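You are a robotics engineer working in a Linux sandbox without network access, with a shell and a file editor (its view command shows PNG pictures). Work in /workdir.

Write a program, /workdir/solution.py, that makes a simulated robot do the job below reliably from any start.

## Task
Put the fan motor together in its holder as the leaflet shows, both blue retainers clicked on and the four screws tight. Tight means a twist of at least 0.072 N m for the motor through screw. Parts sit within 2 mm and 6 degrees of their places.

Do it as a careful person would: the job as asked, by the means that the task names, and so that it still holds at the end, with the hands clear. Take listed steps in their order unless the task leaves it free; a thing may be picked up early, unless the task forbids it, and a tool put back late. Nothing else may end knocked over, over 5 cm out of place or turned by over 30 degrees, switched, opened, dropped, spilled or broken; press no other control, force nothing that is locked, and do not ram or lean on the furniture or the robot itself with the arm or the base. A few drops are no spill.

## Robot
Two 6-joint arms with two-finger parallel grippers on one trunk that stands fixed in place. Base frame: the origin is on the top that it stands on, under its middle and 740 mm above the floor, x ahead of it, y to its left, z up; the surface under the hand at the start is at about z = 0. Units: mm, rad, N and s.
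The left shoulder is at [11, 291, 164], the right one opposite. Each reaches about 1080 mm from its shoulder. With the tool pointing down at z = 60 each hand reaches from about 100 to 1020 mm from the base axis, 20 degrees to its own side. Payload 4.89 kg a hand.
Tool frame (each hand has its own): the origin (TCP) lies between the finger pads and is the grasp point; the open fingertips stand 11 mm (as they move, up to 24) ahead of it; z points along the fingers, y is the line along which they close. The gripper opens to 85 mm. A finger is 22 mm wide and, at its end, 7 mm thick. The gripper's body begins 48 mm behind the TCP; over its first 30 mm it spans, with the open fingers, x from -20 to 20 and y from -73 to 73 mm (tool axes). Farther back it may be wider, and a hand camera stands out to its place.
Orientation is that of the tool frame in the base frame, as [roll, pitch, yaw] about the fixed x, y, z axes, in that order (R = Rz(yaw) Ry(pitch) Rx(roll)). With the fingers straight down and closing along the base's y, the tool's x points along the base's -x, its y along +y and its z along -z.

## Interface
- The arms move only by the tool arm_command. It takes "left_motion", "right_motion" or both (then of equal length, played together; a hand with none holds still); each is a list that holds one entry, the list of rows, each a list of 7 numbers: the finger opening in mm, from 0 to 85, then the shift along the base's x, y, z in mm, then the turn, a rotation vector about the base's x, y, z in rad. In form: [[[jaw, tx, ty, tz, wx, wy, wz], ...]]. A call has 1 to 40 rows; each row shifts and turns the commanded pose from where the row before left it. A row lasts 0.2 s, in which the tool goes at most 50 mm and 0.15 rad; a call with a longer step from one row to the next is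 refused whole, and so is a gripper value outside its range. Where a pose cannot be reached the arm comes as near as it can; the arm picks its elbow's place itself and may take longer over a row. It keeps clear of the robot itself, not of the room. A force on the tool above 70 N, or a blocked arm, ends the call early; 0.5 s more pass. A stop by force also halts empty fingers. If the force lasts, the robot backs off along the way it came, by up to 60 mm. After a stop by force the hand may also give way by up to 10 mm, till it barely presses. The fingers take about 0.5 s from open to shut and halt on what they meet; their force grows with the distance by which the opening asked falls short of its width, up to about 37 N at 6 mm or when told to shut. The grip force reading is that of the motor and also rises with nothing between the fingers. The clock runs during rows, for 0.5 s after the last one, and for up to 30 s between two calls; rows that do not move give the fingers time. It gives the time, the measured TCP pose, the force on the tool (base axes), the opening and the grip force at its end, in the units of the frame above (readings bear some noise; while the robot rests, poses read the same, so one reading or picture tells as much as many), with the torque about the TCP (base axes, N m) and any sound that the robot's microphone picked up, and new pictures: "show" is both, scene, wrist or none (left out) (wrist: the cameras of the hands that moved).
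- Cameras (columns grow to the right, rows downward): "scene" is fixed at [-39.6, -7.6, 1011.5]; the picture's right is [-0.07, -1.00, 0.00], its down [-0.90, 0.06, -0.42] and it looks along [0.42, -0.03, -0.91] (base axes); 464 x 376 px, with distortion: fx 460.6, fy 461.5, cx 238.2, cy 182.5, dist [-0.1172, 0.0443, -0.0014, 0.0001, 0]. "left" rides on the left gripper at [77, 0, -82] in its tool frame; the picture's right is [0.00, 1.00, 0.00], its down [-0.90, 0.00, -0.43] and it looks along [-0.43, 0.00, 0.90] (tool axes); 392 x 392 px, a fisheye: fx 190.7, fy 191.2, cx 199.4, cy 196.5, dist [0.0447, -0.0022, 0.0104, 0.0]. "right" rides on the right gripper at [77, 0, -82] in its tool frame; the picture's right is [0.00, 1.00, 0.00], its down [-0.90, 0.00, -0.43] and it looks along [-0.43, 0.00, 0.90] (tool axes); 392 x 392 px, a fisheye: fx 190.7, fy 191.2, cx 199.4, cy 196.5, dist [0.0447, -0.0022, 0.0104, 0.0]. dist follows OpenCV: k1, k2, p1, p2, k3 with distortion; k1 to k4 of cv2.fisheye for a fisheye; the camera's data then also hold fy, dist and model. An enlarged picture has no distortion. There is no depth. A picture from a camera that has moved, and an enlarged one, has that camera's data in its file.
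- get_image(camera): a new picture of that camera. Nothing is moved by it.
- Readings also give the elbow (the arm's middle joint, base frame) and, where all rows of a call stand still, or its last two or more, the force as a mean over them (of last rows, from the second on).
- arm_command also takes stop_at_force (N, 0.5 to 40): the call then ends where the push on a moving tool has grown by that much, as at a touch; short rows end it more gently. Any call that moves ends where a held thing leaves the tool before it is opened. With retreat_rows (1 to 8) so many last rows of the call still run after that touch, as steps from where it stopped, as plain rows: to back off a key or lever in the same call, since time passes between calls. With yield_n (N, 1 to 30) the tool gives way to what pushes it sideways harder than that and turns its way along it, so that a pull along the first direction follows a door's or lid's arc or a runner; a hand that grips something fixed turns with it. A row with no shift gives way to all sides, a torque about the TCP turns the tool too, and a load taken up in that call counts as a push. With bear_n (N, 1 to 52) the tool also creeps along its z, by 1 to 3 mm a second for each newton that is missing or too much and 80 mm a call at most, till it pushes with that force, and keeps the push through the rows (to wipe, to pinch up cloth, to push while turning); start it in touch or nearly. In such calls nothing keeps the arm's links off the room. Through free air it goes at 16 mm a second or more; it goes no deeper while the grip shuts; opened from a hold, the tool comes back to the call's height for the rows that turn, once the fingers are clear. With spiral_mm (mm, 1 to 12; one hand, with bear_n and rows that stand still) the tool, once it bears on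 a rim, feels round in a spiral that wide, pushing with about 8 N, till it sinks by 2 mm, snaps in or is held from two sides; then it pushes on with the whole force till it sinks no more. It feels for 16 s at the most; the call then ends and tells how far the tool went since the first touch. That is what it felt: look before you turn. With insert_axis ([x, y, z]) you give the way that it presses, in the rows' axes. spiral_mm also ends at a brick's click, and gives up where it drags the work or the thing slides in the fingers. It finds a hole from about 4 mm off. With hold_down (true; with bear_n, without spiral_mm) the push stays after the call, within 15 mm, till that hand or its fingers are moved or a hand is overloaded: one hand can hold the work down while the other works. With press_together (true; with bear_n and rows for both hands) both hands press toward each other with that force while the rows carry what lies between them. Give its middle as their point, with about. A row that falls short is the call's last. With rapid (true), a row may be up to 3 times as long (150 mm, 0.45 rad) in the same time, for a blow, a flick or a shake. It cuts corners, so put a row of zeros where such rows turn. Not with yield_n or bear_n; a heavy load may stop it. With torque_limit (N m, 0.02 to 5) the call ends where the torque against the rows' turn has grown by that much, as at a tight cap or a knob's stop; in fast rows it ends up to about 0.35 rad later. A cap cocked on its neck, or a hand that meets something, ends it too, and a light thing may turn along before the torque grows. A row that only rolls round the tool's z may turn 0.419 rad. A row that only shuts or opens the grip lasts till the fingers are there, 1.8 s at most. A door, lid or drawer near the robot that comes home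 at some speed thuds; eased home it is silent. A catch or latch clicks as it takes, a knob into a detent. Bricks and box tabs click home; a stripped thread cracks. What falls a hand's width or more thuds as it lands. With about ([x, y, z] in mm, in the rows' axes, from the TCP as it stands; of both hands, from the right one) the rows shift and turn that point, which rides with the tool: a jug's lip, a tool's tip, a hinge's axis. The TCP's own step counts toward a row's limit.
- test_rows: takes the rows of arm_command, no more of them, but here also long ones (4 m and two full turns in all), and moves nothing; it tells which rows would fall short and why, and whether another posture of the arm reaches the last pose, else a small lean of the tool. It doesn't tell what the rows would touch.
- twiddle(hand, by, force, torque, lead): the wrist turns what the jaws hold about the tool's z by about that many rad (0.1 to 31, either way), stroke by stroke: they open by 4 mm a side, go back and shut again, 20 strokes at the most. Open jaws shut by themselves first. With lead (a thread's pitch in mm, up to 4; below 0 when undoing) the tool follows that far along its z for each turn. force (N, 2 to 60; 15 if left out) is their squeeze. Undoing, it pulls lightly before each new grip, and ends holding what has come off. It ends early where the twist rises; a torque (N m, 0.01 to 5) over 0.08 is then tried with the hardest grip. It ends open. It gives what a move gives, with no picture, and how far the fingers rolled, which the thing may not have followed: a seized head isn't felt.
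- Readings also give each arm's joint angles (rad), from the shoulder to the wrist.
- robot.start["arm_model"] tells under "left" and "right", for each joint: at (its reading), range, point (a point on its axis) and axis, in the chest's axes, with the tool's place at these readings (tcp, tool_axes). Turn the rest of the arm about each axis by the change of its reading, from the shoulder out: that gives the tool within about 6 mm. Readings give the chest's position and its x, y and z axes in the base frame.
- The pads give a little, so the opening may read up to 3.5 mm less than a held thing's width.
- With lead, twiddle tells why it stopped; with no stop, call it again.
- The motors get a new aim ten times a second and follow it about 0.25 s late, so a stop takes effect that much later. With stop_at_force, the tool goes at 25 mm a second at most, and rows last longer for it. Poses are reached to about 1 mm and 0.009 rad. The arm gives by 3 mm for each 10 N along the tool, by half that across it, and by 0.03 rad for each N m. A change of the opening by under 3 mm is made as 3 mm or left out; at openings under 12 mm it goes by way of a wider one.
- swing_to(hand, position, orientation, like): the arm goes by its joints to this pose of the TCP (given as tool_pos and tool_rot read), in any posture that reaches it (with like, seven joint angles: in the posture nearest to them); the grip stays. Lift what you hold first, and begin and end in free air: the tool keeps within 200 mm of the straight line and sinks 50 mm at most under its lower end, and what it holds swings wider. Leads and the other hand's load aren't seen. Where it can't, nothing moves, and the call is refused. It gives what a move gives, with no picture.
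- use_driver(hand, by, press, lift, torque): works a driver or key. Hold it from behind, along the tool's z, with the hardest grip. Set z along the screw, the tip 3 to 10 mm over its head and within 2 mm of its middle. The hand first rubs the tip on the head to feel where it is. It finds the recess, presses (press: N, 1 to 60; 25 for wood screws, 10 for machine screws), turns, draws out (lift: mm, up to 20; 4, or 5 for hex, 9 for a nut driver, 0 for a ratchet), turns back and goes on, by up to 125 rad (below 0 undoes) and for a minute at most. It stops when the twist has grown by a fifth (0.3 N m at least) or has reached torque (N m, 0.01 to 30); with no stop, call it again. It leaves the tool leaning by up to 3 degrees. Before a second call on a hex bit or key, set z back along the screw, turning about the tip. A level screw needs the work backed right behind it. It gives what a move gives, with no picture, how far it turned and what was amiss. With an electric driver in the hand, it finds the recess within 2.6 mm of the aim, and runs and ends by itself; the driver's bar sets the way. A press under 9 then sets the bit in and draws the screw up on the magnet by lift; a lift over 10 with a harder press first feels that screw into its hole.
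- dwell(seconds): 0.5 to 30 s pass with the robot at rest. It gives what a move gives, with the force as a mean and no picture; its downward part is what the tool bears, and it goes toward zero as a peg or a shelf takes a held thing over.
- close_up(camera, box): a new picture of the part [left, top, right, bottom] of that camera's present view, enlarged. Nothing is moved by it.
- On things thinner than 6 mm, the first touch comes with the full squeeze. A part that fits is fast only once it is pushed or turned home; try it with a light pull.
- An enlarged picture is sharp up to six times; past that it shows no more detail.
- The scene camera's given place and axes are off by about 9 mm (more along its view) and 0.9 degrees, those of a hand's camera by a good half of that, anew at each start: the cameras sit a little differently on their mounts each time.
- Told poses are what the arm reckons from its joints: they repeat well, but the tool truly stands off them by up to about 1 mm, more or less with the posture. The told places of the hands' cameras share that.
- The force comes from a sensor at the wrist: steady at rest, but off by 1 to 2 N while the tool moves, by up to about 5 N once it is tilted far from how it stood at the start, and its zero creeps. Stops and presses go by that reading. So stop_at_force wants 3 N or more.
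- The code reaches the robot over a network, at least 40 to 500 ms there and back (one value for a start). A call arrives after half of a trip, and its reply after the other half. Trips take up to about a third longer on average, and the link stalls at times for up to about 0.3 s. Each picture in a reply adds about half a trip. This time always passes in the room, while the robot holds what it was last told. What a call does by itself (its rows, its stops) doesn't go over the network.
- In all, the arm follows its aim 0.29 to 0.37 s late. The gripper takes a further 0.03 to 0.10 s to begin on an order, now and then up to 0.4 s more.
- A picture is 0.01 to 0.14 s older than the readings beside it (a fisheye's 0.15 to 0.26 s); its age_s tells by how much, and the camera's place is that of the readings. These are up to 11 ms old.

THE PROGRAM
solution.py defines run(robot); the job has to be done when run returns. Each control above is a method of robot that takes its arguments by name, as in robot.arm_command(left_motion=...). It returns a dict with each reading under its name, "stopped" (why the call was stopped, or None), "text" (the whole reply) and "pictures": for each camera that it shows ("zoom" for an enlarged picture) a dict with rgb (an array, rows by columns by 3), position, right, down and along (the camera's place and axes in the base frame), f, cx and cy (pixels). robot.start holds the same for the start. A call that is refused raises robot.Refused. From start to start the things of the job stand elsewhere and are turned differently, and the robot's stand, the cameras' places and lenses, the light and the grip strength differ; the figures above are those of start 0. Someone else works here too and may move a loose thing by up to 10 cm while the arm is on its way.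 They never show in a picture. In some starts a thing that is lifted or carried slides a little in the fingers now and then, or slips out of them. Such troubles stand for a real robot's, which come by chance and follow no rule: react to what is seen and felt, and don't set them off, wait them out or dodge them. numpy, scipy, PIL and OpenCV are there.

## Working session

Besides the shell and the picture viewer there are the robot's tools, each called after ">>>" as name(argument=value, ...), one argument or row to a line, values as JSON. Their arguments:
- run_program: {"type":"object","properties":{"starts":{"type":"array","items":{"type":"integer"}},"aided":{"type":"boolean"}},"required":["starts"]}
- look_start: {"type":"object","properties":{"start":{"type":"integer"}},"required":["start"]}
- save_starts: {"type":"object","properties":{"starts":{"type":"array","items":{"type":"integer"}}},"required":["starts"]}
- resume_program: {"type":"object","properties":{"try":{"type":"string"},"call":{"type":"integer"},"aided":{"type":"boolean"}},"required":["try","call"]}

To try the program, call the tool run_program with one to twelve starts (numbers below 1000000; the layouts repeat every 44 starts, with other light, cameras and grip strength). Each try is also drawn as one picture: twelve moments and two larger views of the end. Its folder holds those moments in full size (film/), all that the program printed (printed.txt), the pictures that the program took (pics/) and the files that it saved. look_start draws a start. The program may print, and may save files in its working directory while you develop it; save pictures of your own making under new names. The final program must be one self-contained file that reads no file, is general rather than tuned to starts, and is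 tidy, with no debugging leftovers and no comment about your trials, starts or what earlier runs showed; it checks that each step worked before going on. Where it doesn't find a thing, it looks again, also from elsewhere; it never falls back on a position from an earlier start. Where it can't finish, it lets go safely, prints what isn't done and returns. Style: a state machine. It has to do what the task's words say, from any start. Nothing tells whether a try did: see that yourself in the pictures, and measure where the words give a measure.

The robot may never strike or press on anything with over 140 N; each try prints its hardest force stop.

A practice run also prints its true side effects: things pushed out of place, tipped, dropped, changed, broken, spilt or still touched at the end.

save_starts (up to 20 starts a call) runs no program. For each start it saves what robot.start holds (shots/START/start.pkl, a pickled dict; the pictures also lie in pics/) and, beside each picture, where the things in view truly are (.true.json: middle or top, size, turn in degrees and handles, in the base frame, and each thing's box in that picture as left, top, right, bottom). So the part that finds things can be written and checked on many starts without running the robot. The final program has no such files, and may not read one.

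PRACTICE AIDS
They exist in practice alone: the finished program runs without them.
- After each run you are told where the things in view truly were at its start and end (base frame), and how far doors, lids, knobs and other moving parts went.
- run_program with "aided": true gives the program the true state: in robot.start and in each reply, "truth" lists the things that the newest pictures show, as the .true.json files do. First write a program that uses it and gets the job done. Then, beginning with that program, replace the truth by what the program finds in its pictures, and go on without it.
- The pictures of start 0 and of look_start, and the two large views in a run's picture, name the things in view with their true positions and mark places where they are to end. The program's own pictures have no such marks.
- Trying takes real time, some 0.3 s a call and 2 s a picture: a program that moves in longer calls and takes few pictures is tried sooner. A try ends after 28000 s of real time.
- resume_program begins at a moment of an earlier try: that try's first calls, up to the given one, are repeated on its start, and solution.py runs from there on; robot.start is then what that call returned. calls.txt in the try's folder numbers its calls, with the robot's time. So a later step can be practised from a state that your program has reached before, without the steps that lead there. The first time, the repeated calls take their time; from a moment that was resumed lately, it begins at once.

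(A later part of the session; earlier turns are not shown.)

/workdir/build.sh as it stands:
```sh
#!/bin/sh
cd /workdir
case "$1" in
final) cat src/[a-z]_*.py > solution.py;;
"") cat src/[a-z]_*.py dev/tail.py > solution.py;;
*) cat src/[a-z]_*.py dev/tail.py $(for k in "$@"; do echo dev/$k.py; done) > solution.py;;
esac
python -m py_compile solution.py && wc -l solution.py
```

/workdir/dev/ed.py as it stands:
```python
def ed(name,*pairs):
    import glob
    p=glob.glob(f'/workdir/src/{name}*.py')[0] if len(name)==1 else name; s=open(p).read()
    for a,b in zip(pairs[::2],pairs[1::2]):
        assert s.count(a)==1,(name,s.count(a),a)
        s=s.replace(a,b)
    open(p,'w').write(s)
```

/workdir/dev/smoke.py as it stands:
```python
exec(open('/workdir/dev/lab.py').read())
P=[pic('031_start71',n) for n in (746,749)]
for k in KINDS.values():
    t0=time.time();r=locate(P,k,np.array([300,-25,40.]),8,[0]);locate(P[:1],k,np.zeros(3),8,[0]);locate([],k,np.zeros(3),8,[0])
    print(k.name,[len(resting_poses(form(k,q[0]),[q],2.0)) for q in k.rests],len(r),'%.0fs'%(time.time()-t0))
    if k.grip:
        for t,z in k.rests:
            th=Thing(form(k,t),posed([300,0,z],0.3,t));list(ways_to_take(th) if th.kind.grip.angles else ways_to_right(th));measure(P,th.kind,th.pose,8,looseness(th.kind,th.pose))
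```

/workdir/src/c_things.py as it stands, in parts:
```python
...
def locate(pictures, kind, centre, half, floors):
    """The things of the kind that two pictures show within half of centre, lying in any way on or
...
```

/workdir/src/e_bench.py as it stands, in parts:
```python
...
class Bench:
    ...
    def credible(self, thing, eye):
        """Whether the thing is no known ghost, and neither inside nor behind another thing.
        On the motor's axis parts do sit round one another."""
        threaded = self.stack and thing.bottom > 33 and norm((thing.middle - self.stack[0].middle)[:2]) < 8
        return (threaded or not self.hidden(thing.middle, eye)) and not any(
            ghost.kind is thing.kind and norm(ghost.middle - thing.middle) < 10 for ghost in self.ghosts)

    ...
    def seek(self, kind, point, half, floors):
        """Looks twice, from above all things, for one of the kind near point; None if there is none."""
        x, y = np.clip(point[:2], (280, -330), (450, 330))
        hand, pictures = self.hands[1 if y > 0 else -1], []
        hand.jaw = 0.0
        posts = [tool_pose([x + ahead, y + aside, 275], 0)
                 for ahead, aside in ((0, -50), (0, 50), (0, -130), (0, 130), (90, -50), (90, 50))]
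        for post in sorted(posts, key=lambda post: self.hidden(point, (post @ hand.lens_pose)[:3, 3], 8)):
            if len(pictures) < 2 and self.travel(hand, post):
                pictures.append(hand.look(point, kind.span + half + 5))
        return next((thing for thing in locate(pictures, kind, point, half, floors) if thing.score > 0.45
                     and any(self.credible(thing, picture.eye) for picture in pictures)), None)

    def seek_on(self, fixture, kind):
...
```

```bash
cd /workdir && python - <<'E'
exec(open('/workdir/dev/ed.py').read())
ed('e', '''        return next((thing for thing in locate(pictures, kind, point, half, floors) if thing.score > 0.45
                     and any(self.credible(thing, picture.eye) for picture in pictures)), None)''',
'''        return next((thing for thing in locate(pictures, kind, point, half, floors)
                     if thing.score > (0.45 if thing.kind is kind else 0.5)
                     and any(self.credible(thing, picture.eye) for picture in pictures)), None)''')
E
sed -n 278,303p src/e_bench.py; cat dev/topple2.py; cat dev/inject.py; export OMP_NUM_THREADS=1; timeout 500 python dev/smoke.py 2>&1 | tail -5
```

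```text
            if not self.known(LEAFLET) and self.travel(hand, tool_pose([380, y * hand.outward, 400], 0)):
                picture = hand.look([520, 0, 40], 380)
                found = [thing for cell in grid(range(470, 721, 60), range(-240, 241, 60))
                         for thing in spot(picture, LEAFLET, cell, 30, LEAFLET.rests)]
                self.things += sorted((t for t in found if t.score > 0.4), key=lambda t: -t.score)[:1]

    def calibrate(self, pictures, height):
        """Each hand adds three views of the holder to its pictures and fits its camera to them."""
        holder, poses = self.known(HOLDER)[0], []
        for hand in self.hands.values():
            hand.jaw, hand.shift = 85.0, np.zeros(3)
            above = at(holder.middle, height)
            heading = hand.posture(tool_pose(above, 0)).heading
            for roll in (-2 * PI / 3, 0, 2 * PI / 3):
                if self.travel(hand, tool_pose(above, heading + roll)):
                    pictures[hand].append(hand.look(holder.middle, 90))
            if len(pictures[hand]) < 3:
                raise Trouble(f"the {hand.side} hand can't look at the holder from all sides")
            poses.append(hand.calibrate(pictures[hand], holder.pose))
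        holder.pose = poses[1]
        self.hands[1].shift = at((poses[1] - poses[0])[:2, 3], 0)

    def view(self, hand, thing, height):
        """Two pictures of the thing from different sides, with the hand at height."""
        pictures, (x, y, _, yaw, _) = [], hand.coordinates(hand.pose)
        shape = thing.kind.head or thing.kind.shape


# ======================================================== development only: topple the big parts within the job
_DID = set(); _RNG = [None]; _place = Job.place; _find = Job.find
def _toppling(job):
    bench, hand, kind = job.bench, job.hand, job.step.kind
    if _RNG[0] is None: _RNG[0] = np.random.default_rng(int(np.asarray(job.robot.start['pictures']['scene']['rgb'], float).sum()) % 100000)
    r = _RNG[0]
    if kind not in (REAR_SHIELD, STATOR, FRONT_SHIELD) or kind in _DID: return _place(job)
    _DID.add(kind)
    mode = r.choice(['edge', 'tumble'])
    for _ in range(200):
        if mode == 'edge':
            fix = job.fitted(HOLDER if r.random() < 0.75 else ROTOR_STAND if r.random() < 0.5 else SCREW_BLOCK)
            a = r.random() * 2 * PI; d = np.array([np.cos(a), np.sin(a), 0]); s = fix.kind.solids[0]
            xy = fix.pose[:3, 3] + d * (min(s.half_x / abs(d[0]), s.half_y / abs(d[1])) + r.uniform(-45, 15))
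            lean, z = 0.0, bench.ceiling(xy) + r.uniform(15, 30)
        else:
            xy = np.array([r.uniform(230, 430), r.uniform(-250, 250), 0])
            if gap(balls_at(xy[None] + 5 * UP, 0), bench.obstacles) < 55: continue
            lean, z = -np.radians(r.uniform(70, 100)), r.uniform(40, 80)
        tool = tool_pose(at(xy, 100), r.random() * 2 * PI, lean)
        tool = shifted(tool, at(xy[:2] - Thing(kind, tool @ hand.load.pose).middle[:2], z - lowest(carried(hand.balls(), tool))))
        if bench.effort(hand, tool, hand.balls()) < 10 and bench.travel(hand, tool): break
    else: return _place(job)
    log('INJECT topple', kind.name, mode, xy, np.degrees(lean), z)
    hand.load = None; job.offered = True
    hand.grip(85 if kind is STATOR else 55); hand.play(hand.still(5)); hand.slide(70 * UP)
    raise Trouble(f"the {kind.name} slipped out (injected)")
Job.place = _toppling
Job.find = lambda job: State.FINISH if job.done >= 10 else _find(job)


# ======================================================== development only: let things fall on purpose
_ODDS = {k: 0.2 for k in LOOSE}; _ODDS[SCREW] = 0.3
_PLAN = {}; _LEFT = [None]; _RNG = [None]
_play = Hand.play
def _faulty(hand, rows, **options):
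    job = _JOB[0]
    if _RNG[0] is None: _RNG[0] = np.random.default_rng(int(np.asarray(job.robot.start['pictures']['scene']['rgb'], float).sum()) % 100000)
    if hand.load and job.done < len(STEPS) and hand.load.kind is job.step.kind and job.done not in _PLAN:
        r = _RNG[0]
        _PLAN[job.done] = r.random() < _ODDS.get(hand.load.kind, 0)
        _LEFT[0] = (int(r.integers(2, 6)) if r.random() < 0.3 else int(r.integers(6, 42))) if _PLAN[job.done] else None
    if not hand.load or options: _LEFT[0] = None
    if _LEFT[0] is None: return _play(hand, rows, **options)
    if _LEFT[0] >= len(rows):
        _LEFT[0] -= len(rows)
        return _play(hand, rows, **options)
    k, _LEFT[0], load = _LEFT[0], None, hand.load
    wide = min(load.kind.grip.width + 7, 85.0)
    log('INJECT drop of', load.kind.name, 'at row', k)
    hand.load = None
    _play(hand, rows[:k] + [[wide, *r[1:]] for r in (rows[k:] + hand.still(3))[:3]] + [[wide, 0, 0, 0, 0, 0, 0]] + hand.still(2))
    log('INJECT dropped near', (hand.pose @ load.pose)[:3, 3])
    raise Trouble(f"the {load.kind.name} slipped out of the {hand.side} hand (injected)")
Hand.play = _faulty
felt ring [1, 13, 13, 13, 13] 0 0s
washer [1, 13, 13, 13, 13] 0 0s
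bush [1, 13, 13, 13, 13] 2 0s
sleeve [1, 13, 13, 13, 13] 0 0s
screw [26, 1] 2 0s
```

```bash
cd /workdir && cat src/d_hands.py
```

```text
# ---------------------------------------------------------------- hands
# Balls are rows of x, y, z and radius.

PALM = np.array([[0, 0, -95, 48], [0, 0, -140, 48], [0, 0, -190, 48], [50, 0, -92, 26], [77, 0, -82, 28]])


def finger_balls(opening):
    across = opening / 2 + np.array([1, 6.5])
    return grid(np.linspace(-10, 10, 6), [*across, *-across], fingertip(opening) - np.array([1, 5, 11, 17]), [1])


def gripper_balls(opening):
    """Balls that fill the gripper and its camera, in the tool's frame."""
    half = opening / 2
    links = grid([-5, 5], half + np.array([7, 17, 25]), fingertip(opening) - np.array([26, 36, 46]), [8])
    knuckles = grid([0], np.maximum(half + 15, [20, 45]), [-45, -65], [22])
    side = np.vstack([links, knuckles, [0, 20, -68, 22]])
    return np.vstack([finger_balls(opening), side, side * [1, -1, 1, 1], PALM])


def balls_at(centres, radius):
    return np.hstack([centres, np.full((len(centres), 1), radius)])


def carried(balls, pose):
    return np.hstack([apply(pose, balls[:, :3]), balls[:, 3:]])


def lowest(balls):
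    return (balls[:, 2] - balls[:, 3]).min()


def gap(balls, things):
    return min([(thing.distance(balls[:, :3]) - balls[:, 3]).min() for thing in things], default=np.inf)


def apart(balls, others):
    return (cdist(balls[:, :3], others[:, :3]) - balls[:, 3:] - others[:, 3]).min()


@dataclass(eq=False)
class Posture:
    """Where the arm points, how its wrist is rolled, and balls that fill its two halves."""
    heading: float
    roll: float
    upper: np.ndarray
    lower: np.ndarray


class Hand:
    """One arm with its gripper and camera. Poses are in the frame that both hands share."""

    def __init__(self, robot, side):
        self.robot, self.side, self.reply = robot, side, robot.start
        self.outward = 1 if side == "left" else -1
        self.base = np.add(robot.start["chest position"], robot.start["arm_model"][side]["point"][0])
        self.mount, self.bias, self.shift = np.eye(4), np.zeros(3), np.zeros(3)
        self.lens = robot.start["pictures"][side]
        self.lens_pose = inverse(self.told) @ camera_pose(self.lens)
        self.jaw = 85.0
        self.load = None    # the thing in the fingers, with its pose in the tool's frame
        self.heard = ""
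        self.park = tool_pose([450, 260 * self.outward, 560], 0)
        posture = self.posture(self.park)
        self.parked = np.vstack([posture.upper, posture.lower, carried(gripper_balls(85), self.park)])

    @property
    def told(self):
        pose = posed(self.reply[f"{self.side}_tool_pos"])
        pose[:3, :3] = Rotation.from_euler("xyz", self.reply[f"{self.side}_tool_rot"]).as_matrix()
        return pose

    @property
    def pose(self):
        return shifted(self.told, self.shift)

    @property
    def opening(self):
        return float(self.reply[f"{self.side}_gripper_width"])

    @property
    def push(self):
        """The upward force on the tool."""
        return float(self.reply[f"{self.side}_ft_force"][2])

    def spans(self, kind):
        """Whether the fingers stand as they would on a thing of the kind."""
        return -kind.grip.give < self.opening - kind.grip.width < 2

    @property
    def slack(self):
        """Whether the fingers press on nothing."""
        return self.reply[f"{self.side}_grip_force"] < 0.35

    @property
    def tips(self):
        """The height of the fingers' lowest point."""
        return lowest(carried(finger_balls(self.opening), self.pose))

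    @property
    def foot(self):
        """Where the foot of the held thing is."""
        return (self.pose @ self.load.pose)[:3, 3]

    def posture(self, tool):
        """How the arm stands with its tool at that pose; None out of reach."""
        wrist = tool[:3, 3] - 242 * tool[:3, 2]
        out = (wrist - self.base)[:2]
        if norm(out) < 170:
            return None
        heading = np.arctan2(out[1], out[0]) + self.outward * np.arcsin(134 / norm(out))
        ahead, left = turn([0, 0, heading]).T[:2]
        inward = -self.outward * left
        knuckle = wrist - 100 * unit(np.cross(tool[:3, 2], left))
        x, z = (knuckle - self.base) @ ahead, knuckle[2] - self.base[2]
        length = np.hypot(x, z)
        roll = np.arctan2(-left @ tool[:3, 0], left @ tool[:3, 1])
        if not 145 < length < 800 or abs(roll) > 3.02:
            return None
        rise = np.arctan2(z, x) + np.arccos((425 ** 2 + length ** 2 - 392 ** 2) / (2 * 425 * length))
        elbow = self.base + 425 * (np.cos(rise) * ahead + np.sin(rise) * UP)
        upper = np.vstack([balls_at(self.base + np.outer([70, 138], inward), 82),
                           balls_at(np.linspace(self.base, elbow, 10) + 138 * inward, 72)])
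        forearm = np.linspace(elbow + 7 * inward, knuckle - 127 * inward, 7)
        return Posture(heading, roll, upper, balls_at(np.vstack([forearm, knuckle, wrist]), 60))

    def balls(self):
        """Balls that fill the gripper and its load, or the fingers' next place, in the tool's frame."""
        balls = gripper_balls(self.opening)
        if self.load:
            return np.vstack([balls, balls_at(apply(self.load.pose, self.load.kind.points), 0)])
        return np.vstack([balls, gripper_balls(self.jaw)]) if abs(self.jaw - self.opening) > 3 else balls

    @property
    def bottom(self):
        """The height of the lowest point of the gripper and its load."""
        return lowest(carried(self.balls(), self.pose))

    def effort(self, tool):
        """What a pose costs: the way there, a stretched or cramped arm, a wrist near its stop."""
        posture = self.posture(tool)
        way = np.abs(self.coordinates(tool) - self.coordinates(self.pose)) @ [0.002, 0.002, 0, 0.7, 0.7]
        reach = norm((posture.lower[-1, :3] - self.base)[:2])
        return (way + max(reach - 450, 0) / 50 + max(260 - reach, 0) / 15
                + 15 * max(abs(posture.roll) - 2.5, 0))

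    def coordinates(self, tool):
        """x, y, z, the yaw counted the way that keeps the wrist within its range, and the lean."""
        yaw, lean = yaw_and_lean(tool)
        out, posture = tool[:3, 3] - self.base, self.posture(tool)
        near = posture.heading + posture.roll if posture else np.arctan2(out[1], out[0])
        return np.array([*tool[:3, 3], near + wrap(yaw - near), lean])

    def path(self, corners, step, swing=0.13):
        """Tool poses through the corners, at most step (mm) and swing (rad) apart."""
        poses = corners[:1]
        for a, b in itertools.pairwise(map(self.coordinates, corners)):
            n = int(max(1, np.ceil(norm((b - a)[:3]) / step), np.ceil(np.abs(b - a)[3:].sum() / swing)))
            poses += [tool_pose(v[:3], *v[3:]) for v in np.linspace(a, b, n + 1)[1:]]
        return poses

    def rows(self, corners, step, swing=0.13):
        return [[float(v) for v in (self.jaw, *(b - a)[:3, 3],
                                    *Rotation.from_matrix(b[:3, :3] @ a[:3, :3].T).as_rotvec())]
                for a, b in itertools.pairwise(self.path([self.pose, *corners], step, swing))]

    def steps(self, shift, step):
        n = int(np.ceil(norm(shift) / step)) or 1
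        return [[float(v) for v in (self.jaw, *(shift / n), 0, 0, 0)] for _ in range(n)]

    def still(self, count):
        return self.steps(np.zeros(3), 1) * count

    def objection(self, corners):
        """Why the robot could not go through the corners; empty if it could."""
        text = self.robot.test_rows(**{f"{self.side}_motion": [self.rows(corners, 120, 0.5)[:40]]})["text"]
        return text if "fall short" in text else ""

    def note(self, reply):
        self.reply = reply
        self.heard += str(reply.get("heard") or "")
        return reply["stopped"] or ""

    def play(self, rows, **options):
        """Returns whether a touch ended the rows; any other stop is trouble."""
        for first in range(0, len(rows), 40):
            motion = {f"{self.side}_motion": [rows[first:first + 40]]}
            stopped = self.note(self.robot.arm_command(**motion, **options))
            eased = "left the tool" in stopped    # also said when a soft thing springs back
            if self.load and (eased and self.slack or not self.spans(self.load.kind)):
                name, self.load = self.load.kind.name, None
                raise Trouble(f"the {name} slipped out of the {self.side} hand")
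            if eased or "as much as was asked" in stopped:
                return not eased
            if stopped:
                raise Trouble(f"the {self.side} hand was stopped: {stopped}")
        return False

    def move(self, *corners):
        """Goes through the corners, with a short halt at each so that none is cut."""
        self.play(self.rows([corner for corner in corners for _ in range(2)], 28))
        if norm((self.pose - corners[-1])[:3, 3]) > 8:
            raise Trouble(f"the {self.side} hand fell short of its aim")

    def slide(self, shift, step=15.0):
        self.play(self.steps(shift, step) + self.still(1))

    def feel(self, shift, force, step):
        """Moves by shift, or till it touches with force; returns whether it touched.
        The force reading jumps at times, so an early touch must come twice at one place."""
        goal, before = self.pose[:3, 3] + shift, np.inf
        while self.play(self.steps(goal - self.pose[:3, 3], step), stop_at_force=force):
            left = norm(goal - self.pose[:3, 3])
            if left < 3.5 or before - left < 1.2:
                return True
            before, step = left, min(step, 2)
        return False

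    def settle(self, target, point=(0, 0, 0), tolerance=0.45):
        """Brings point (in the tool's frame) to target with small corrections."""
        for gain in (1, 1, 0.7, 0.5, 0.5):
            miss = target - apply(self.pose, point)
            if norm(miss[:2]) < tolerance and abs(miss[2]) < 1:
                return
            self.slide(gain * miss)

    def grip(self, opening):
        self.jaw = float(min(opening, 85))
        self.play(self.still(2))

    def look(self, point, radius):
        """An enlarged picture of what lies within radius of point."""
        lens, v = self.lens, apply(inverse(self.pose @ self.lens_pose @ self.mount), point)
        off_axis = max(norm(v[:2]), 1e-6)
        angle = np.arctan2(off_axis, v[2])
        angle *= 1 + sum(k * angle ** (2 * i + 2) for i, k in enumerate(lens["dist"]))
        middle = np.array([lens["cx"], lens["cy"]]) + lens["f"] * angle * v[:2] / off_axis
        size = np.array(np.shape(lens["rgb"])[1::-1])
        half = np.clip(lens["f"] * np.arctan(radius / norm(v)), size[0] / 12, size[0] / 2.6)
        middle = np.clip(middle, half, size - half)
        box = [int(round(k)) for k in (*(middle - half), *(middle + half))]
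        return Picture(self.robot.close_up(camera=self.side, box=box)["pictures"]["zoom"], self)

    def calibrate(self, pictures, holder):
        """Fits the camera's mount to pictures of the holder taken all round; returns its pose."""
        far = pictures[:3]
        self.bias = at(np.mean([(p.told - p.told_tool @ self.lens_pose)[:2, 3] for p in far], 0), 0)
        places = np.array([thing.pose[:3, 3] for picture in far
                           for thing in spot(picture, HOLDER, holder[:3, 3], 30, HOLDER.rests)])
        if len(places) < 3:
            raise Trouble(f"the {self.side} camera does not see the holder")
        holder = posed(at(places.mean(0), 0))
        offsets = [(holder[:3, 3] - place) @ p.camera[:3, :3] for place, p in zip(places, far)]
        mount = self.mount @ posed(np.mean(offsets, 0))

        def pose_of(x):
            self.mount = mount @ nudged(np.eye(4), x[:6], np.eye(4))
            for picture in pictures:
                picture.correct()
            return nudged(holder, [x[6], x[7], 0, 0, 0, x[8]], holder)

        spread = [6, 6, 8, 0.01, 0.01, 0.01, 10, 10, 0.01]
        x, share = adjust(pictures, HOLDER.shape, pose_of, spread, [14, 10, 6, 4, 2.5, 2, 2])
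        if share < 0.5:
            self.mount = np.eye(4)
            raise Trouble(f"the {self.side} camera does not agree with the holder")
        return pose_of(x)

    def check_load(self):
        """Measures how the held thing sits in the fingers."""
        kind = self.load.kind
        held = Thing(kind, self.pose @ self.load.pose)
        seen = follow(self.look(held.middle, kind.span + 10), held)
        faint = kind is SCREW and norm(seen.middle - held.middle) < 3    # few of its edges show
        if seen.score < (0.36 if faint else 0.48):
            if seen.score < 0.3 and self.slack:
                self.load = None
            raise Trouble(f"the {kind.name} is not where the fingers took it")
        self.load = Thing(kind, inverse(self.pose) @ seen.pose, seen.score)
```

```bash
cd /workdir && ./build.sh topple2
```

```text
1959 solution.py
```

>>> run_program(
  starts=[101,102,103,104,105,106,107,108],
  aided=true,
)

```text
start 101: the program ran to its end; ended at 1548 s after 764 calls; force stops 0; side effects: none; picture: runs/034_start101/film.png
truly, at the start (base frame, mm): rear end shield middle [337.0, 70.0, 17.0], turned 160.0 degrees; wound stator middle [171.0, 330.0, 21.0], turned 165.0 degrees; front end shield middle [422.0, 266.0, 18.0], turned 20.0 degrees; motor rotor middle [374.0, -35.0, 17.0], turned -58.0 degrees; black spacer sleeve middle [111.0, -135.0, 5.0], turned -110.0 degrees; oil felt ring middle [264.0, -161.0, 5.0], turned 129.0 degrees; bronze bush middle [238.0, -117.0, 6.0], turned -69.0 degrees; red thrust washer middle [107.0, -251.0, 2.0], turned -118.0 degrees; oil felt ring middle [237.0, 175.0, 5.0], turned 171.0 degrees; bronze bush middle [221.0, -160.0, 6.0], turned 47.0 degrees;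 red thrust washer middle [226.0, -232.0, 2.0], turned -92.0 degrees; blue bearing retainer middle [242.0, 58.0, 5.0], turned -56.0 degrees; blue bearing retainer middle [397.0, -59.0, 5.0], turned 78.0 degrees; motor through screw middle [310.0, -190.0, 30.0], turned -90.0 degrees; motor through screw middle [310.0, -220.0, 30.0], turned -90.0 degrees; motor through screw middle [310.0, -250.0, 30.0], turned -90.0 degrees
truly, at the end (base frame, mm): rear end shield middle [220.0, -25.0, 47.0], turned 90.0 degrees; wound stator middle [219.0, -24.0, 70.0], turned 0.0 degrees; front end shield middle [220.0, -25.0, 94.0], turned -180.0 degrees; motor rotor middle [219.0, -25.0, 86.0], turned -83.0 degrees; oil felt ring middle [264.0, -161.0, 5.0], turned 129.0 degrees; bronze bush middle [238.0, -117.0, 6.0], turned -69.0 degrees; oil felt ring middle [220.0, -25.0, 45.0], turned 171.0 degrees; bronze bush middle [219.0, -25.0, 46.0], turned 48.0 degrees; red thrust washer middle [219.0, -25.0, 56.0], turned -75.0 degrees; blue bearing retainer middle [220.0, -25.0, 51.0], turned -55.0 degrees; blue bearing retainer middle [329.0, -87.0, 5.0], turned 44.0 degrees; motor through screw middle [310.0, -190.0, 30.0], turned -90.0 degrees; motor through screw middle [310.0, -220.0, 30.0], turned -90.0 degrees; motor through screw middle [310.0, -250.0, 30.0], turned -90.0 degrees; motor through screw middle [310.0, -280.0, 30.0], turned -90.0 degrees; electric cross screwdriver middle [319.0, -385.0, 159.0], turned -90.0 degrees
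place: the rear end shield slipped out (injected)
confirm: the rear end shield does not sit in its place
place: the stator slipped out (injected)
confirm: the stator does not sit in its place
pick: the rotor is no longer where it was seen
place: the front end shield slipped out (injected)
confirm: the front end shield does not sit in its place
pick: the front end shield is not where the fingers took it
not done: screw
not done: screw
not done: screw
not done: screw
not done: driver
not done: bush
not done: felt ring
not done: retainer

start 102: the program ran to its end; ended at 1468 s after 749 calls; force stops 0; side effects: none; picture: runs/034_start102/film.png
truly, at the start (base frame, mm): rear end shield middle [238.0, -53.0, 17.0], turned 21.0 degrees; wound stator middle [431.0, 205.0, 21.0], turned 84.0 degrees; front end shield middle [113.0, 121.0, 18.0], turned -10.0 degrees; motor rotor middle [482.0, 296.0, 17.0], turned 104.0 degrees; black spacer sleeve middle [473.0, 30.0, 5.0], turned -50.0 degrees; oil felt ring middle [250.0, 186.0, 5.0], turned -123.0 degrees; bronze bush middle [464.0, -185.0, 6.0], turned 77.0 degrees; red thrust washer middle [348.0, -139.0, 2.0], turned -95.0 degrees; oil felt ring middle [491.0, -54.0, 5.0], turned -175.0 degrees; bronze bush middle [306.0, 270.0, 6.0], turned 111.0 degrees; red thrust washer middle [297.0, -249.0, 2.0], turned -96.0 degrees; blue bearing retainer middle [385.0, -21.0, 5.0], turned 31.0 degrees; blue bearing retainer middle [263.0, -293.0, 5.0], turned -175.0 degrees; motor through screw middle [410.0, -90.0, 30.0], turned -90.0 degrees; motor through screw middle [410.0, -120.0, 30.0], turned -90.0 degrees; motor through screw middle [410.0, -150.0, 30.0], turned -90.0 degrees
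truly, at the end (base frame, mm): rear end shield middle [320.0, 75.0, 47.0], turned 0.0 degrees; wound stator middle [320.0, 74.0, 70.0], turned -180.0 degrees; front end shield middle [320.0, 74.0, 94.0], turned -180.0 degrees; motor rotor middle [320.0, 75.0, 86.0], turned 57.0 degrees; black spacer sleeve middle [320.0, 75.0, 86.0], turned 0.0 degrees; oil felt ring middle [320.0, 75.0, 45.0], turned -123.0 degrees; bronze bush middle [464.0, -185.0, 6.0], turned 77.0 degrees; red thrust washer middle [320.0, 75.0, 56.0], turned -70.0 degrees; oil felt ring middle [491.0, -54.0, 5.0], turned -175.0 degrees; bronze bush middle [320.0, 75.0, 46.0], turned 114.0 degrees; red thrust washer middle [320.0, 74.0, 93.0], turned -94.0 degrees; blue bearing retainer middle [320.0, 75.0, 51.0], turned 32.0 degrees; blue bearing retainer middle [263.0, -293.0, 5.0], turned -175.0 degrees; motor through screw middle [410.0, -90.0, 30.0], turned -90.0 degrees; motor through screw middle [410.0, -120.0, 30.0], turned -90.0 degrees; motor through screw middle [410.0, -150.0, 30.0], turned -90.0 degrees
place: the rear end shield slipped out (injected)
confirm: the rear end shield does not sit in its place
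pick: the rear end shield is not where the fingers took it
place: the stator slipped out (injected)
confirm: the stator does not sit in its place
place: the front end shield slipped out (injected)
confirm: the front end shield does not sit in its place
not done: screw
not done: screw
not done: screw
not done: screw
not done: driver
not done: bush
not done: felt ring
not done: retainer

start 103: the program ran to its end; ended at 2275 s after 1011 calls; force stops 0; side effects: none; picture: runs/034_start103/film.png
truly, at the start (base frame, mm): rear end shield middle [310.0, 351.0, 17.0], turned -91.0 degrees; wound stator middle [365.0, 54.0, 21.0], turned 37.0 degrees; front end shield middle [71.0, 104.0, 18.0], turned -19.0 degrees; motor rotor middle [450.0, 156.0, 17.0], turned -154.0 degrees; black spacer sleeve middle [217.0, -276.0, 5.0], turned -53.0 degrees; oil felt ring middle [308.0, -152.0, 5.0], turned 41.0 degrees; bronze bush middle [404.0, -188.0, 6.0], turned 180.0 degrees; red thrust washer middle [295.0, -215.0, 2.0], turned -67.0 degrees; oil felt ring middle [371.0, -128.0, 5.0], turned 110.0 degrees; bronze bush middle [251.0, 79.0, 6.0], turned -89.0 degrees; red thrust washer middle [416.0, -247.0, 2.0], turned -51.0 degrees; blue bearing retainer middle [254.0, -361.0, 5.0], turned 178.0 degrees; blue bearing retainer middle [223.0, -178.0, 5.0], turned -39.0 degrees; motor through screw middle [360.0, -190.0, 30.0], turned -90.0 degrees; motor through screw middle [360.0, -220.0, 30.0], turned -90.0 degrees; motor through screw middle [360.0, -250.0, 30.0], turned -90.0 degrees
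truly, at the end (base frame, mm): rear end shield middle [270.0, -25.0, 47.0], turned -90.0 degrees; wound stator middle [270.0, -24.0, 70.0], turned 90.0 degrees; front end shield middle [161.0, -46.0, 18.0], turned -74.0 degrees; motor rotor middle [270.0, -24.0, 86.0], turned -44.0 degrees; oil felt ring middle [270.0, -25.0, 45.0], turned 37.0 degrees; bronze bush middle [270.0, -24.0, 46.0], turned 180.0 degrees; red thrust washer middle [269.0, -24.0, 56.0], turned -61.0 degrees; oil felt ring middle [371.0, -128.0, 5.0], turned 110.0 degrees; bronze bush middle [256.0, 40.0, 6.0], turned -64.0 degrees; red thrust washer middle [271.0, -24.0, 93.0], turned -59.0 degrees; blue bearing retainer middle [254.0, -361.0, 5.0], turned 178.0 degrees; blue bearing retainer middle [270.0, -25.0, 51.0], turned -24.0 degrees; motor through screw middle [360.0, -190.0, 30.0], turned -90.0 degrees; motor through screw middle [360.0, -220.0, 30.0], turned -90.0 degrees; motor through screw middle [360.0, -250.0, 30.0], turned -90.0 degrees; motor through screw middle [360.0, -280.0, 30.0], turned -90.0 degrees
place: the rear end shield slipped out (injected)
confirm: the rear end shield does not sit in its place
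place: the bush slipped out of the left hand
confirm: the bush does not sit in its place
place: the stator slipped out (injected)
confirm: the stator does not sit in its place
place: the rotor slipped out of the left hand
confirm: the rotor does not sit in its place
place: the front end shield slipped out (injected)
confirm: the front end shield does not sit in its place
not done: front end shield
not done: screw
not done: screw
not done: screw
not done: screw
not done: driver
not done: bush
not done: felt ring
not done: retainer

start 104: the program ran to its end; ended at 1404 s after 665 calls; force stops 0; side effects: none; picture: runs/034_start104/film.png
truly, at the start (base frame, mm): rear end shield middle [141.0, 42.0, 17.0], turned -178.0 degrees; wound stator middle [475.0, 383.0, 21.0], turned 154.0 degrees; front end shield middle [277.0, 393.0, 18.0], turned 107.0 degrees; motor rotor middle [427.0, 61.0, 17.0], turned 155.0 degrees; black spacer sleeve middle [480.0, -79.0, 5.0], turned -84.0 degrees; oil felt ring middle [296.0, -153.0, 5.0], turned -146.0 degrees; bronze bush middle [299.0, -292.0, 6.0], turned -79.0 degrees; red thrust washer middle [204.0, -162.0, 2.0], turned -125.0 degrees; oil felt ring middle [157.0, -95.0, 5.0], turned 4.0 degrees; bronze bush middle [173.0, -48.0, 6.0], turned 63.0 degrees; red thrust washer middle [269.0, -240.0, 2.0], turned -112.0 degrees; blue bearing retainer middle [326.0, -44.0, 5.0], turned -76.0 degrees; blue bearing retainer middle [271.0, -49.0, 5.0], turned 48.0 degrees; motor through screw middle [410.0, -90.0, 30.0], turned -90.0 degrees; motor through screw middle [410.0, -120.0, 30.0], turned -90.0 degrees; motor through screw middle [410.0, -150.0, 30.0], turned -90.0 degrees
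truly, at the end (base frame, mm): rear end shield middle [320.0, 75.0, 47.0], turned 0.0 degrees; wound stator middle [320.0, 74.0, 70.0], turned -180.0 degrees; front end shield middle [320.0, 74.0, 94.0], turned 90.0 degrees; motor rotor middle [320.0, 74.0, 86.0], turned 113.0 degrees; black spacer sleeve middle [320.0, 74.0, 86.0], turned -37.0 degrees; oil felt ring middle [296.0, -153.0, 5.0], turned -146.0 degrees; bronze bush middle [299.0, -292.0, 6.0], turned -79.0 degrees; red thrust washer middle [321.0, 74.0, 93.0], turned -113.0 degrees; blue bearing retainer middle [326.0, -44.0, 5.0], turned -76.0 degrees; blue bearing retainer middle [320.0, 75.0, 51.0], turned 49.0 degrees; motor through screw middle [410.0, -90.0, 30.0], turned -90.0 degrees; motor through screw middle [410.0, -120.0, 30.0], turned -90.0 degrees; motor through screw middle [410.0, -150.0, 30.0], turned -90.0 degrees; motor through screw middle [410.0, -180.0, 30.0], turned -90.0 degrees; electric cross screwdriver middle [419.0, -285.0, 159.0], turned -90.0 degrees
place: the rear end shield slipped out (injected)
confirm: the rear end shield does not sit in its place
place: the stator slipped out (injected)
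confirm: the stator does not sit in its place
not done: screw
not done: screw
not done: screw
not done: screw
not done: driver
not done: bush
not done: felt ring
not done: retainer

start 105: the program ran to its end; ended at 1472 s after 694 calls; force stops 0; side effects: none; picture: runs/034_start105/film.png
truly, at the start (base frame, mm): rear end shield middle [237.0, 158.0, 17.0], turned 11.0 degrees; wound stator middle [165.0, 27.0, 21.0], turned -105.0 degrees; front end shield middle [262.0, 339.0, 18.0], turned 165.0 degrees; motor rotor middle [416.0, 153.0, 17.0], turned 136.0 degrees; oil felt ring middle [305.0, 89.0, 5.0], turned -5.0 degrees; bronze bush middle [350.0, -224.0, 6.0], turned -6.0 degrees; red thrust washer middle [312.0, -229.0, 2.0], turned -106.0 degrees; oil felt ring middle [475.0, -97.0, 5.0], turned -76.0 degrees; bronze bush middle [417.0, 5.0, 6.0], turned -138.0 degrees; red thrust washer middle [274.0, -261.0, 2.0], turned -118.0 degrees; blue bearing retainer middle [214.0, -224.0, 5.0], turned 2.0 degrees; blue bearing retainer middle [426.0, -81.0, 5.0], turned 168.0 degrees; motor through screw middle [410.0, -190.0, 30.0], turned -90.0 degrees; motor through screw middle [410.0, -220.0, 30.0], turned -90.0 degrees; motor through screw middle [410.0, -250.0, 30.0], turned -90.0 degrees; motor through screw middle [410.0, -280.0, 30.0], turned -90.0 degrees
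truly, at the end (base frame, mm): rear end shield middle [320.0, -24.0, 47.0], turned 0.0 degrees; wound stator middle [320.0, -24.0, 70.0], turned 0.0 degrees; front end shield middle [320.0, -25.0, 94.0], turned -180.0 degrees; motor rotor middle [320.0, -25.0, 86.0], turned 123.0 degrees; oil felt ring middle [320.0, -24.0, 45.0], turned 26.0 degrees; bronze bush middle [320.0, -25.0, 46.0], turned -36.0 degrees; oil felt ring middle [475.0, -97.0, 5.0], turned -76.0 degrees; bronze bush middle [417.0, 5.0, 6.0], turned -138.0 degrees; red thrust washer middle [321.0, -25.0, 93.0], turned -119.0 degrees; blue bearing retainer middle [214.0, -224.0, 5.0], turned 2.0 degrees; blue bearing retainer middle [320.0, -24.0, 51.0], turned 169.0 degrees; motor through screw middle [410.0, -190.0, 30.0], turned -90.0 degrees; electric cross screwdriver middle [419.0, -385.0, 159.0], turned -90.0 degrees
place: the rear end shield slipped out (injected)
confirm: the rear end shield does not sit in its place
place: the stator slipped out (injected)
confirm: the stator does not sit in its place
pick: the stator slipped out of the left hand
place: the front end shield slipped out (injected)
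confirm: the front end shield does not sit in its place
not done: screw
not done: screw
not done: screw
not done: screw
not done: driver
not done: bush
not done: felt ring
not done: retainer

start 106: the program ran to its end; ended at 2764 s after 1329 calls; force stops 0; side effects: none; picture: runs/034_start106/film.png
truly, at the start (base frame, mm): rear end shield middle [120.0, 37.0, 17.0], turned -48.0 degrees; wound stator middle [418.0, 421.0, 21.0], turned -57.0 degrees; front end shield middle [279.0, 196.0, 18.0], turned 71.0 degrees; motor rotor middle [414.0, 221.0, 17.0], turned 177.0 degrees; black spacer sleeve middle [306.0, -15.0, 5.0], turned 2.0 degrees; oil felt ring middle [443.0, 119.0, 5.0], turned -19.0 degrees; bronze bush middle [374.0, -9.0, 6.0], turned 121.0 degrees; red thrust washer middle [212.0, -156.0, 2.0], turned -117.0 degrees; oil felt ring middle [200.0, -300.0, 5.0], turned 133.0 degrees; bronze bush middle [178.0, -230.0, 6.0], turned 58.0 degrees; red thrust washer middle [262.0, -153.0, 2.0], turned -76.0 degrees; blue bearing retainer middle [426.0, 60.0, 5.0], turned -33.0 degrees; blue bearing retainer middle [106.0, -108.0, 5.0], turned 152.0 degrees; motor through screw middle [360.0, -90.0, 30.0], turned -90.0 degrees; motor through screw middle [360.0, -120.0, 30.0], turned -90.0 degrees; motor through screw middle [360.0, -150.0, 30.0], turned -90.0 degrees
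truly, at the end (base frame, mm): rear end shield middle [270.0, 74.0, 47.0], turned -90.0 degrees; wound stator middle [270.0, 74.0, 70.0], turned 0.0 degrees; front end shield middle [157.0, 16.0, 18.0], turned 113.0 degrees; motor rotor middle [271.0, 75.0, 86.0], turned -17.0 degrees; black spacer sleeve middle [270.0, 74.0, 86.0], turned -1.0 degrees; oil felt ring middle [270.0, 74.0, 45.0], turned -22.0 degrees; bronze bush middle [271.0, 74.0, 46.0], turned 127.0 degrees; red thrust washer middle [270.0, 74.0, 56.0], turned -118.0 degrees; oil felt ring middle [200.0, -300.0, 5.0], turned 133.0 degrees; bronze bush middle [178.0, -230.0, 6.0], turned 58.0 degrees; red thrust washer middle [271.0, 75.0, 93.0], turned -74.0 degrees; blue bearing retainer middle [270.0, 74.0, 51.0], turned -78.0 degrees; blue bearing retainer middle [106.0, -108.0, 5.0], turned 152.0 degrees; motor through screw middle [360.0, -90.0, 30.0], turned -90.0 degrees; motor through screw middle [360.0, -120.0, 30.0], turned -90.0 degrees; motor through screw middle [360.0, -150.0, 30.0], turned -90.0 degrees
place: the rear end shield slipped out (injected)
confirm: the rear end shield does not sit in its place
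place: the stator slipped out (injected)
confirm: the stator does not sit in its place
place: the stator does not go into its place
place: the stator does not go into its place
place: the front end shield slipped out (injected)
confirm: the front end shield does not sit in its place
not done: front end shield
not done: screw
not done: screw
not done: screw
not done: screw
not done: driver
not done: bush
not done: felt ring
not done: retainer

start 107: the program ran to its end; ended at 1848 s after 923 calls; force stops 0; side effects: none; picture: runs/034_start107/film.png
truly, at the start (base frame, mm): rear end shield middle [170.0, 5.0, 17.0], turned -172.0 degrees; wound stator middle [280.0, 258.0, 21.0], turned 70.0 degrees; front end shield middle [273.0, 402.0, 18.0], turned 136.0 degrees; motor rotor middle [469.0, 56.0, 17.0], turned -19.0 degrees; black spacer sleeve middle [424.0, -49.0, 5.0], turned -87.0 degrees; oil felt ring middle [214.0, 167.0, 5.0], turned 125.0 degrees; bronze bush middle [339.0, 190.0, 6.0], turned -107.0 degrees; red thrust washer middle [188.0, -153.0, 2.0], turned -77.0 degrees; oil felt ring middle [496.0, -139.0, 5.0], turned -46.0 degrees; bronze bush middle [290.0, -250.0, 6.0], turned -84.0 degrees; red thrust washer middle [323.0, -246.0, 2.0], turned -100.0 degrees; blue bearing retainer middle [519.0, -270.0, 5.0], turned 24.0 degrees; blue bearing retainer middle [329.0, -69.0, 5.0], turned 44.0 degrees; motor through screw middle [410.0, -90.0, 30.0], turned -90.0 degrees; motor through screw middle [410.0, -120.0, 30.0], turned -90.0 degrees; motor through screw middle [410.0, -150.0, 30.0], turned -90.0 degrees
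truly, at the end (base frame, mm): rear end shield middle [320.0, 75.0, 47.0], turned -180.0 degrees; wound stator middle [320.0, 75.0, 70.0], turned -179.0 degrees; front end shield middle [320.0, 75.0, 94.0], turned 1.0 degrees; motor rotor middle [320.0, 74.0, 86.0], turned -23.0 degrees; black spacer sleeve middle [320.0, 74.0, 86.0], turned -72.0 degrees; oil felt ring middle [320.0, 75.0, 45.0], turned 125.0 degrees; bronze bush middle [320.0, 74.0, 46.0], turned -109.0 degrees; red thrust washer middle [320.0, 75.0, 56.0], turned -77.0 degrees; oil felt ring middle [512.0, -116.0, 5.0], turned -41.0 degrees; bronze bush middle [290.0, -250.0, 6.0], turned -84.0 degrees; red thrust washer middle [320.0, 74.0, 93.0], turned -98.0 degrees; blue bearing retainer middle [519.0, -270.0, 5.0], turned 24.0 degrees; blue bearing retainer middle [320.0, 75.0, 51.0], turned 44.0 degrees; motor through screw middle [410.0, -90.0, 30.0], turned -90.0 degrees; motor through screw middle [411.0, -119.0, 30.0], turned -89.0 degrees; motor through screw middle [411.0, -149.0, 30.0], turned -144.0 degrees
place: the rear end shield slipped out (injected)
confirm: the rear end shield does not sit in its place
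pick: the rear end shield is not where the fingers took it
place: the stator slipped out (injected)
confirm: the stator does not sit in its place
pick: the felt ring is no longer where it was seen
pick: the rotor is not where the fingers took it
place: the front end shield slipped out (injected)
confirm: the front end shield does not sit in its place
pick: the front end shield is not where the fingers took it
not done: screw
not done: screw
not done: screw
not done: screw
not done: driver
not done: bush
not done: felt ring
not done: retainer

start 108: the program ran to its end; ended at 1579 s after 743 calls; force stops 0; side effects: none; picture: runs/034_start108/film.png
truly, at the start (base frame, mm): rear end shield middle [159.0, -8.0, 17.0], turned -24.0 degrees; wound stator middle [327.0, 303.0, 21.0], turned 80.0 degrees; front end shield middle [271.0, 204.0, 18.0], turned 166.0 degrees; motor rotor middle [476.0, 287.0, 17.0], turned 13.0 degrees; black spacer sleeve middle [447.0, 131.0, 5.0], turned 120.0 degrees; oil felt ring middle [193.0, 184.0, 5.0], turned 2.0 degrees; bronze bush middle [490.0, -181.0, 6.0], turned 49.0 degrees; red thrust washer middle [157.0, -251.0, 2.0], turned -55.0 degrees; oil felt ring middle [443.0, -38.0, 5.0], turned 32.0 degrees; bronze bush middle [335.0, 154.0, 6.0], turned -179.0 degrees; red thrust washer middle [253.0, -144.0, 2.0], turned -78.0 degrees; blue bearing retainer middle [223.0, -351.0, 5.0], turned -158.0 degrees; blue bearing retainer middle [330.0, -172.0, 5.0], turned 33.0 degrees; motor through screw middle [410.0, -140.0, 30.0], turned -90.0 degrees; motor through screw middle [410.0, -170.0, 30.0], turned -90.0 degrees; motor through screw middle [410.0, -200.0, 30.0], turned -90.0 degrees
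truly, at the end (base frame, mm): rear end shield middle [320.0, 25.0, 47.0], turned 1.0 degrees; wound stator middle [320.0, 25.0, 70.0], turned 1.0 degrees; front end shield middle [271.0, 204.0, 18.0], turned 166.0 degrees; motor rotor middle [702.0, 357.0, 17.0], turned 164.0 degrees; black spacer sleeve middle [447.0, 131.0, 5.0], turned 120.0 degrees; oil felt ring middle [193.0, 184.0, 5.0], turned 2.0 degrees; bronze bush middle [440.0, -59.0, 6.0], turned 121.0 degrees; red thrust washer middle [157.0, -251.0, 2.0], turned -55.0 degrees; oil felt ring middle [320.0, 25.0, 45.0], turned 32.0 degrees; bronze bush middle [321.0, 25.0, 46.0], turned -178.0 degrees; red thrust washer middle [320.0, 25.0, 56.0], turned -77.0 degrees; blue bearing retainer middle [223.0, -351.0, 5.0], turned -158.0 degrees; blue bearing retainer middle [320.0, 25.0, 51.0], turned 50.0 degrees; motor through screw middle [410.0, -140.0, 30.0], turned -90.0 degrees; motor through screw middle [410.0, -170.0, 30.0], turned -90.0 degrees; motor through screw middle [410.0, -200.0, 30.0], turned -90.0 degrees
place: the stator slipped out (injected)
confirm: the stator does not sit in its place
pick: the rotor is no longer where it was seen
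not done: rotor
not done: sleeve
not done: washer
not done: front end shield
not done: screw
not done: screw
not done: screw
not done: screw
not done: driver
not done: bush
not done: felt ring
not done: retainer
```

```bash
cd /workdir && cat lg; grep -n "INJECT topple front" runs/034_start103/printed.txt runs/034_start106/printed.txt; wc -l runs/034_start103/printed.txt; ls runs/034_start103 | head -20
```

```text
#!/bin/sh
# lg run from to [all]
if [ -n "$4" ]; then awk -v a=$2 -v b=$3 '$1>=a && $1<=b' /workdir/runs/$1/log.txt | cut -c1-${W:-190}
else awk -v a=$2 -v b=$3 '$1>=a && $1<=b' /workdir/runs/$1/log.txt | grep -v "   \. \|  test \|nominal\|not done" | cut -c1-${W:-190}; fi
19 runs/034_start103/printed.txt
calls.txt
film
film.png
log.txt
meta.pkl
pics
printed.txt
solution.py
state_0.pkl
state_1003.pkl
state_1009.pkl
state_114.pkl
state_115.pkl
state_129.pkl
state_130.pkl
state_140.pkl
state_150.pkl
state_156.pkl
state_168.pkl
state_170.pkl
```

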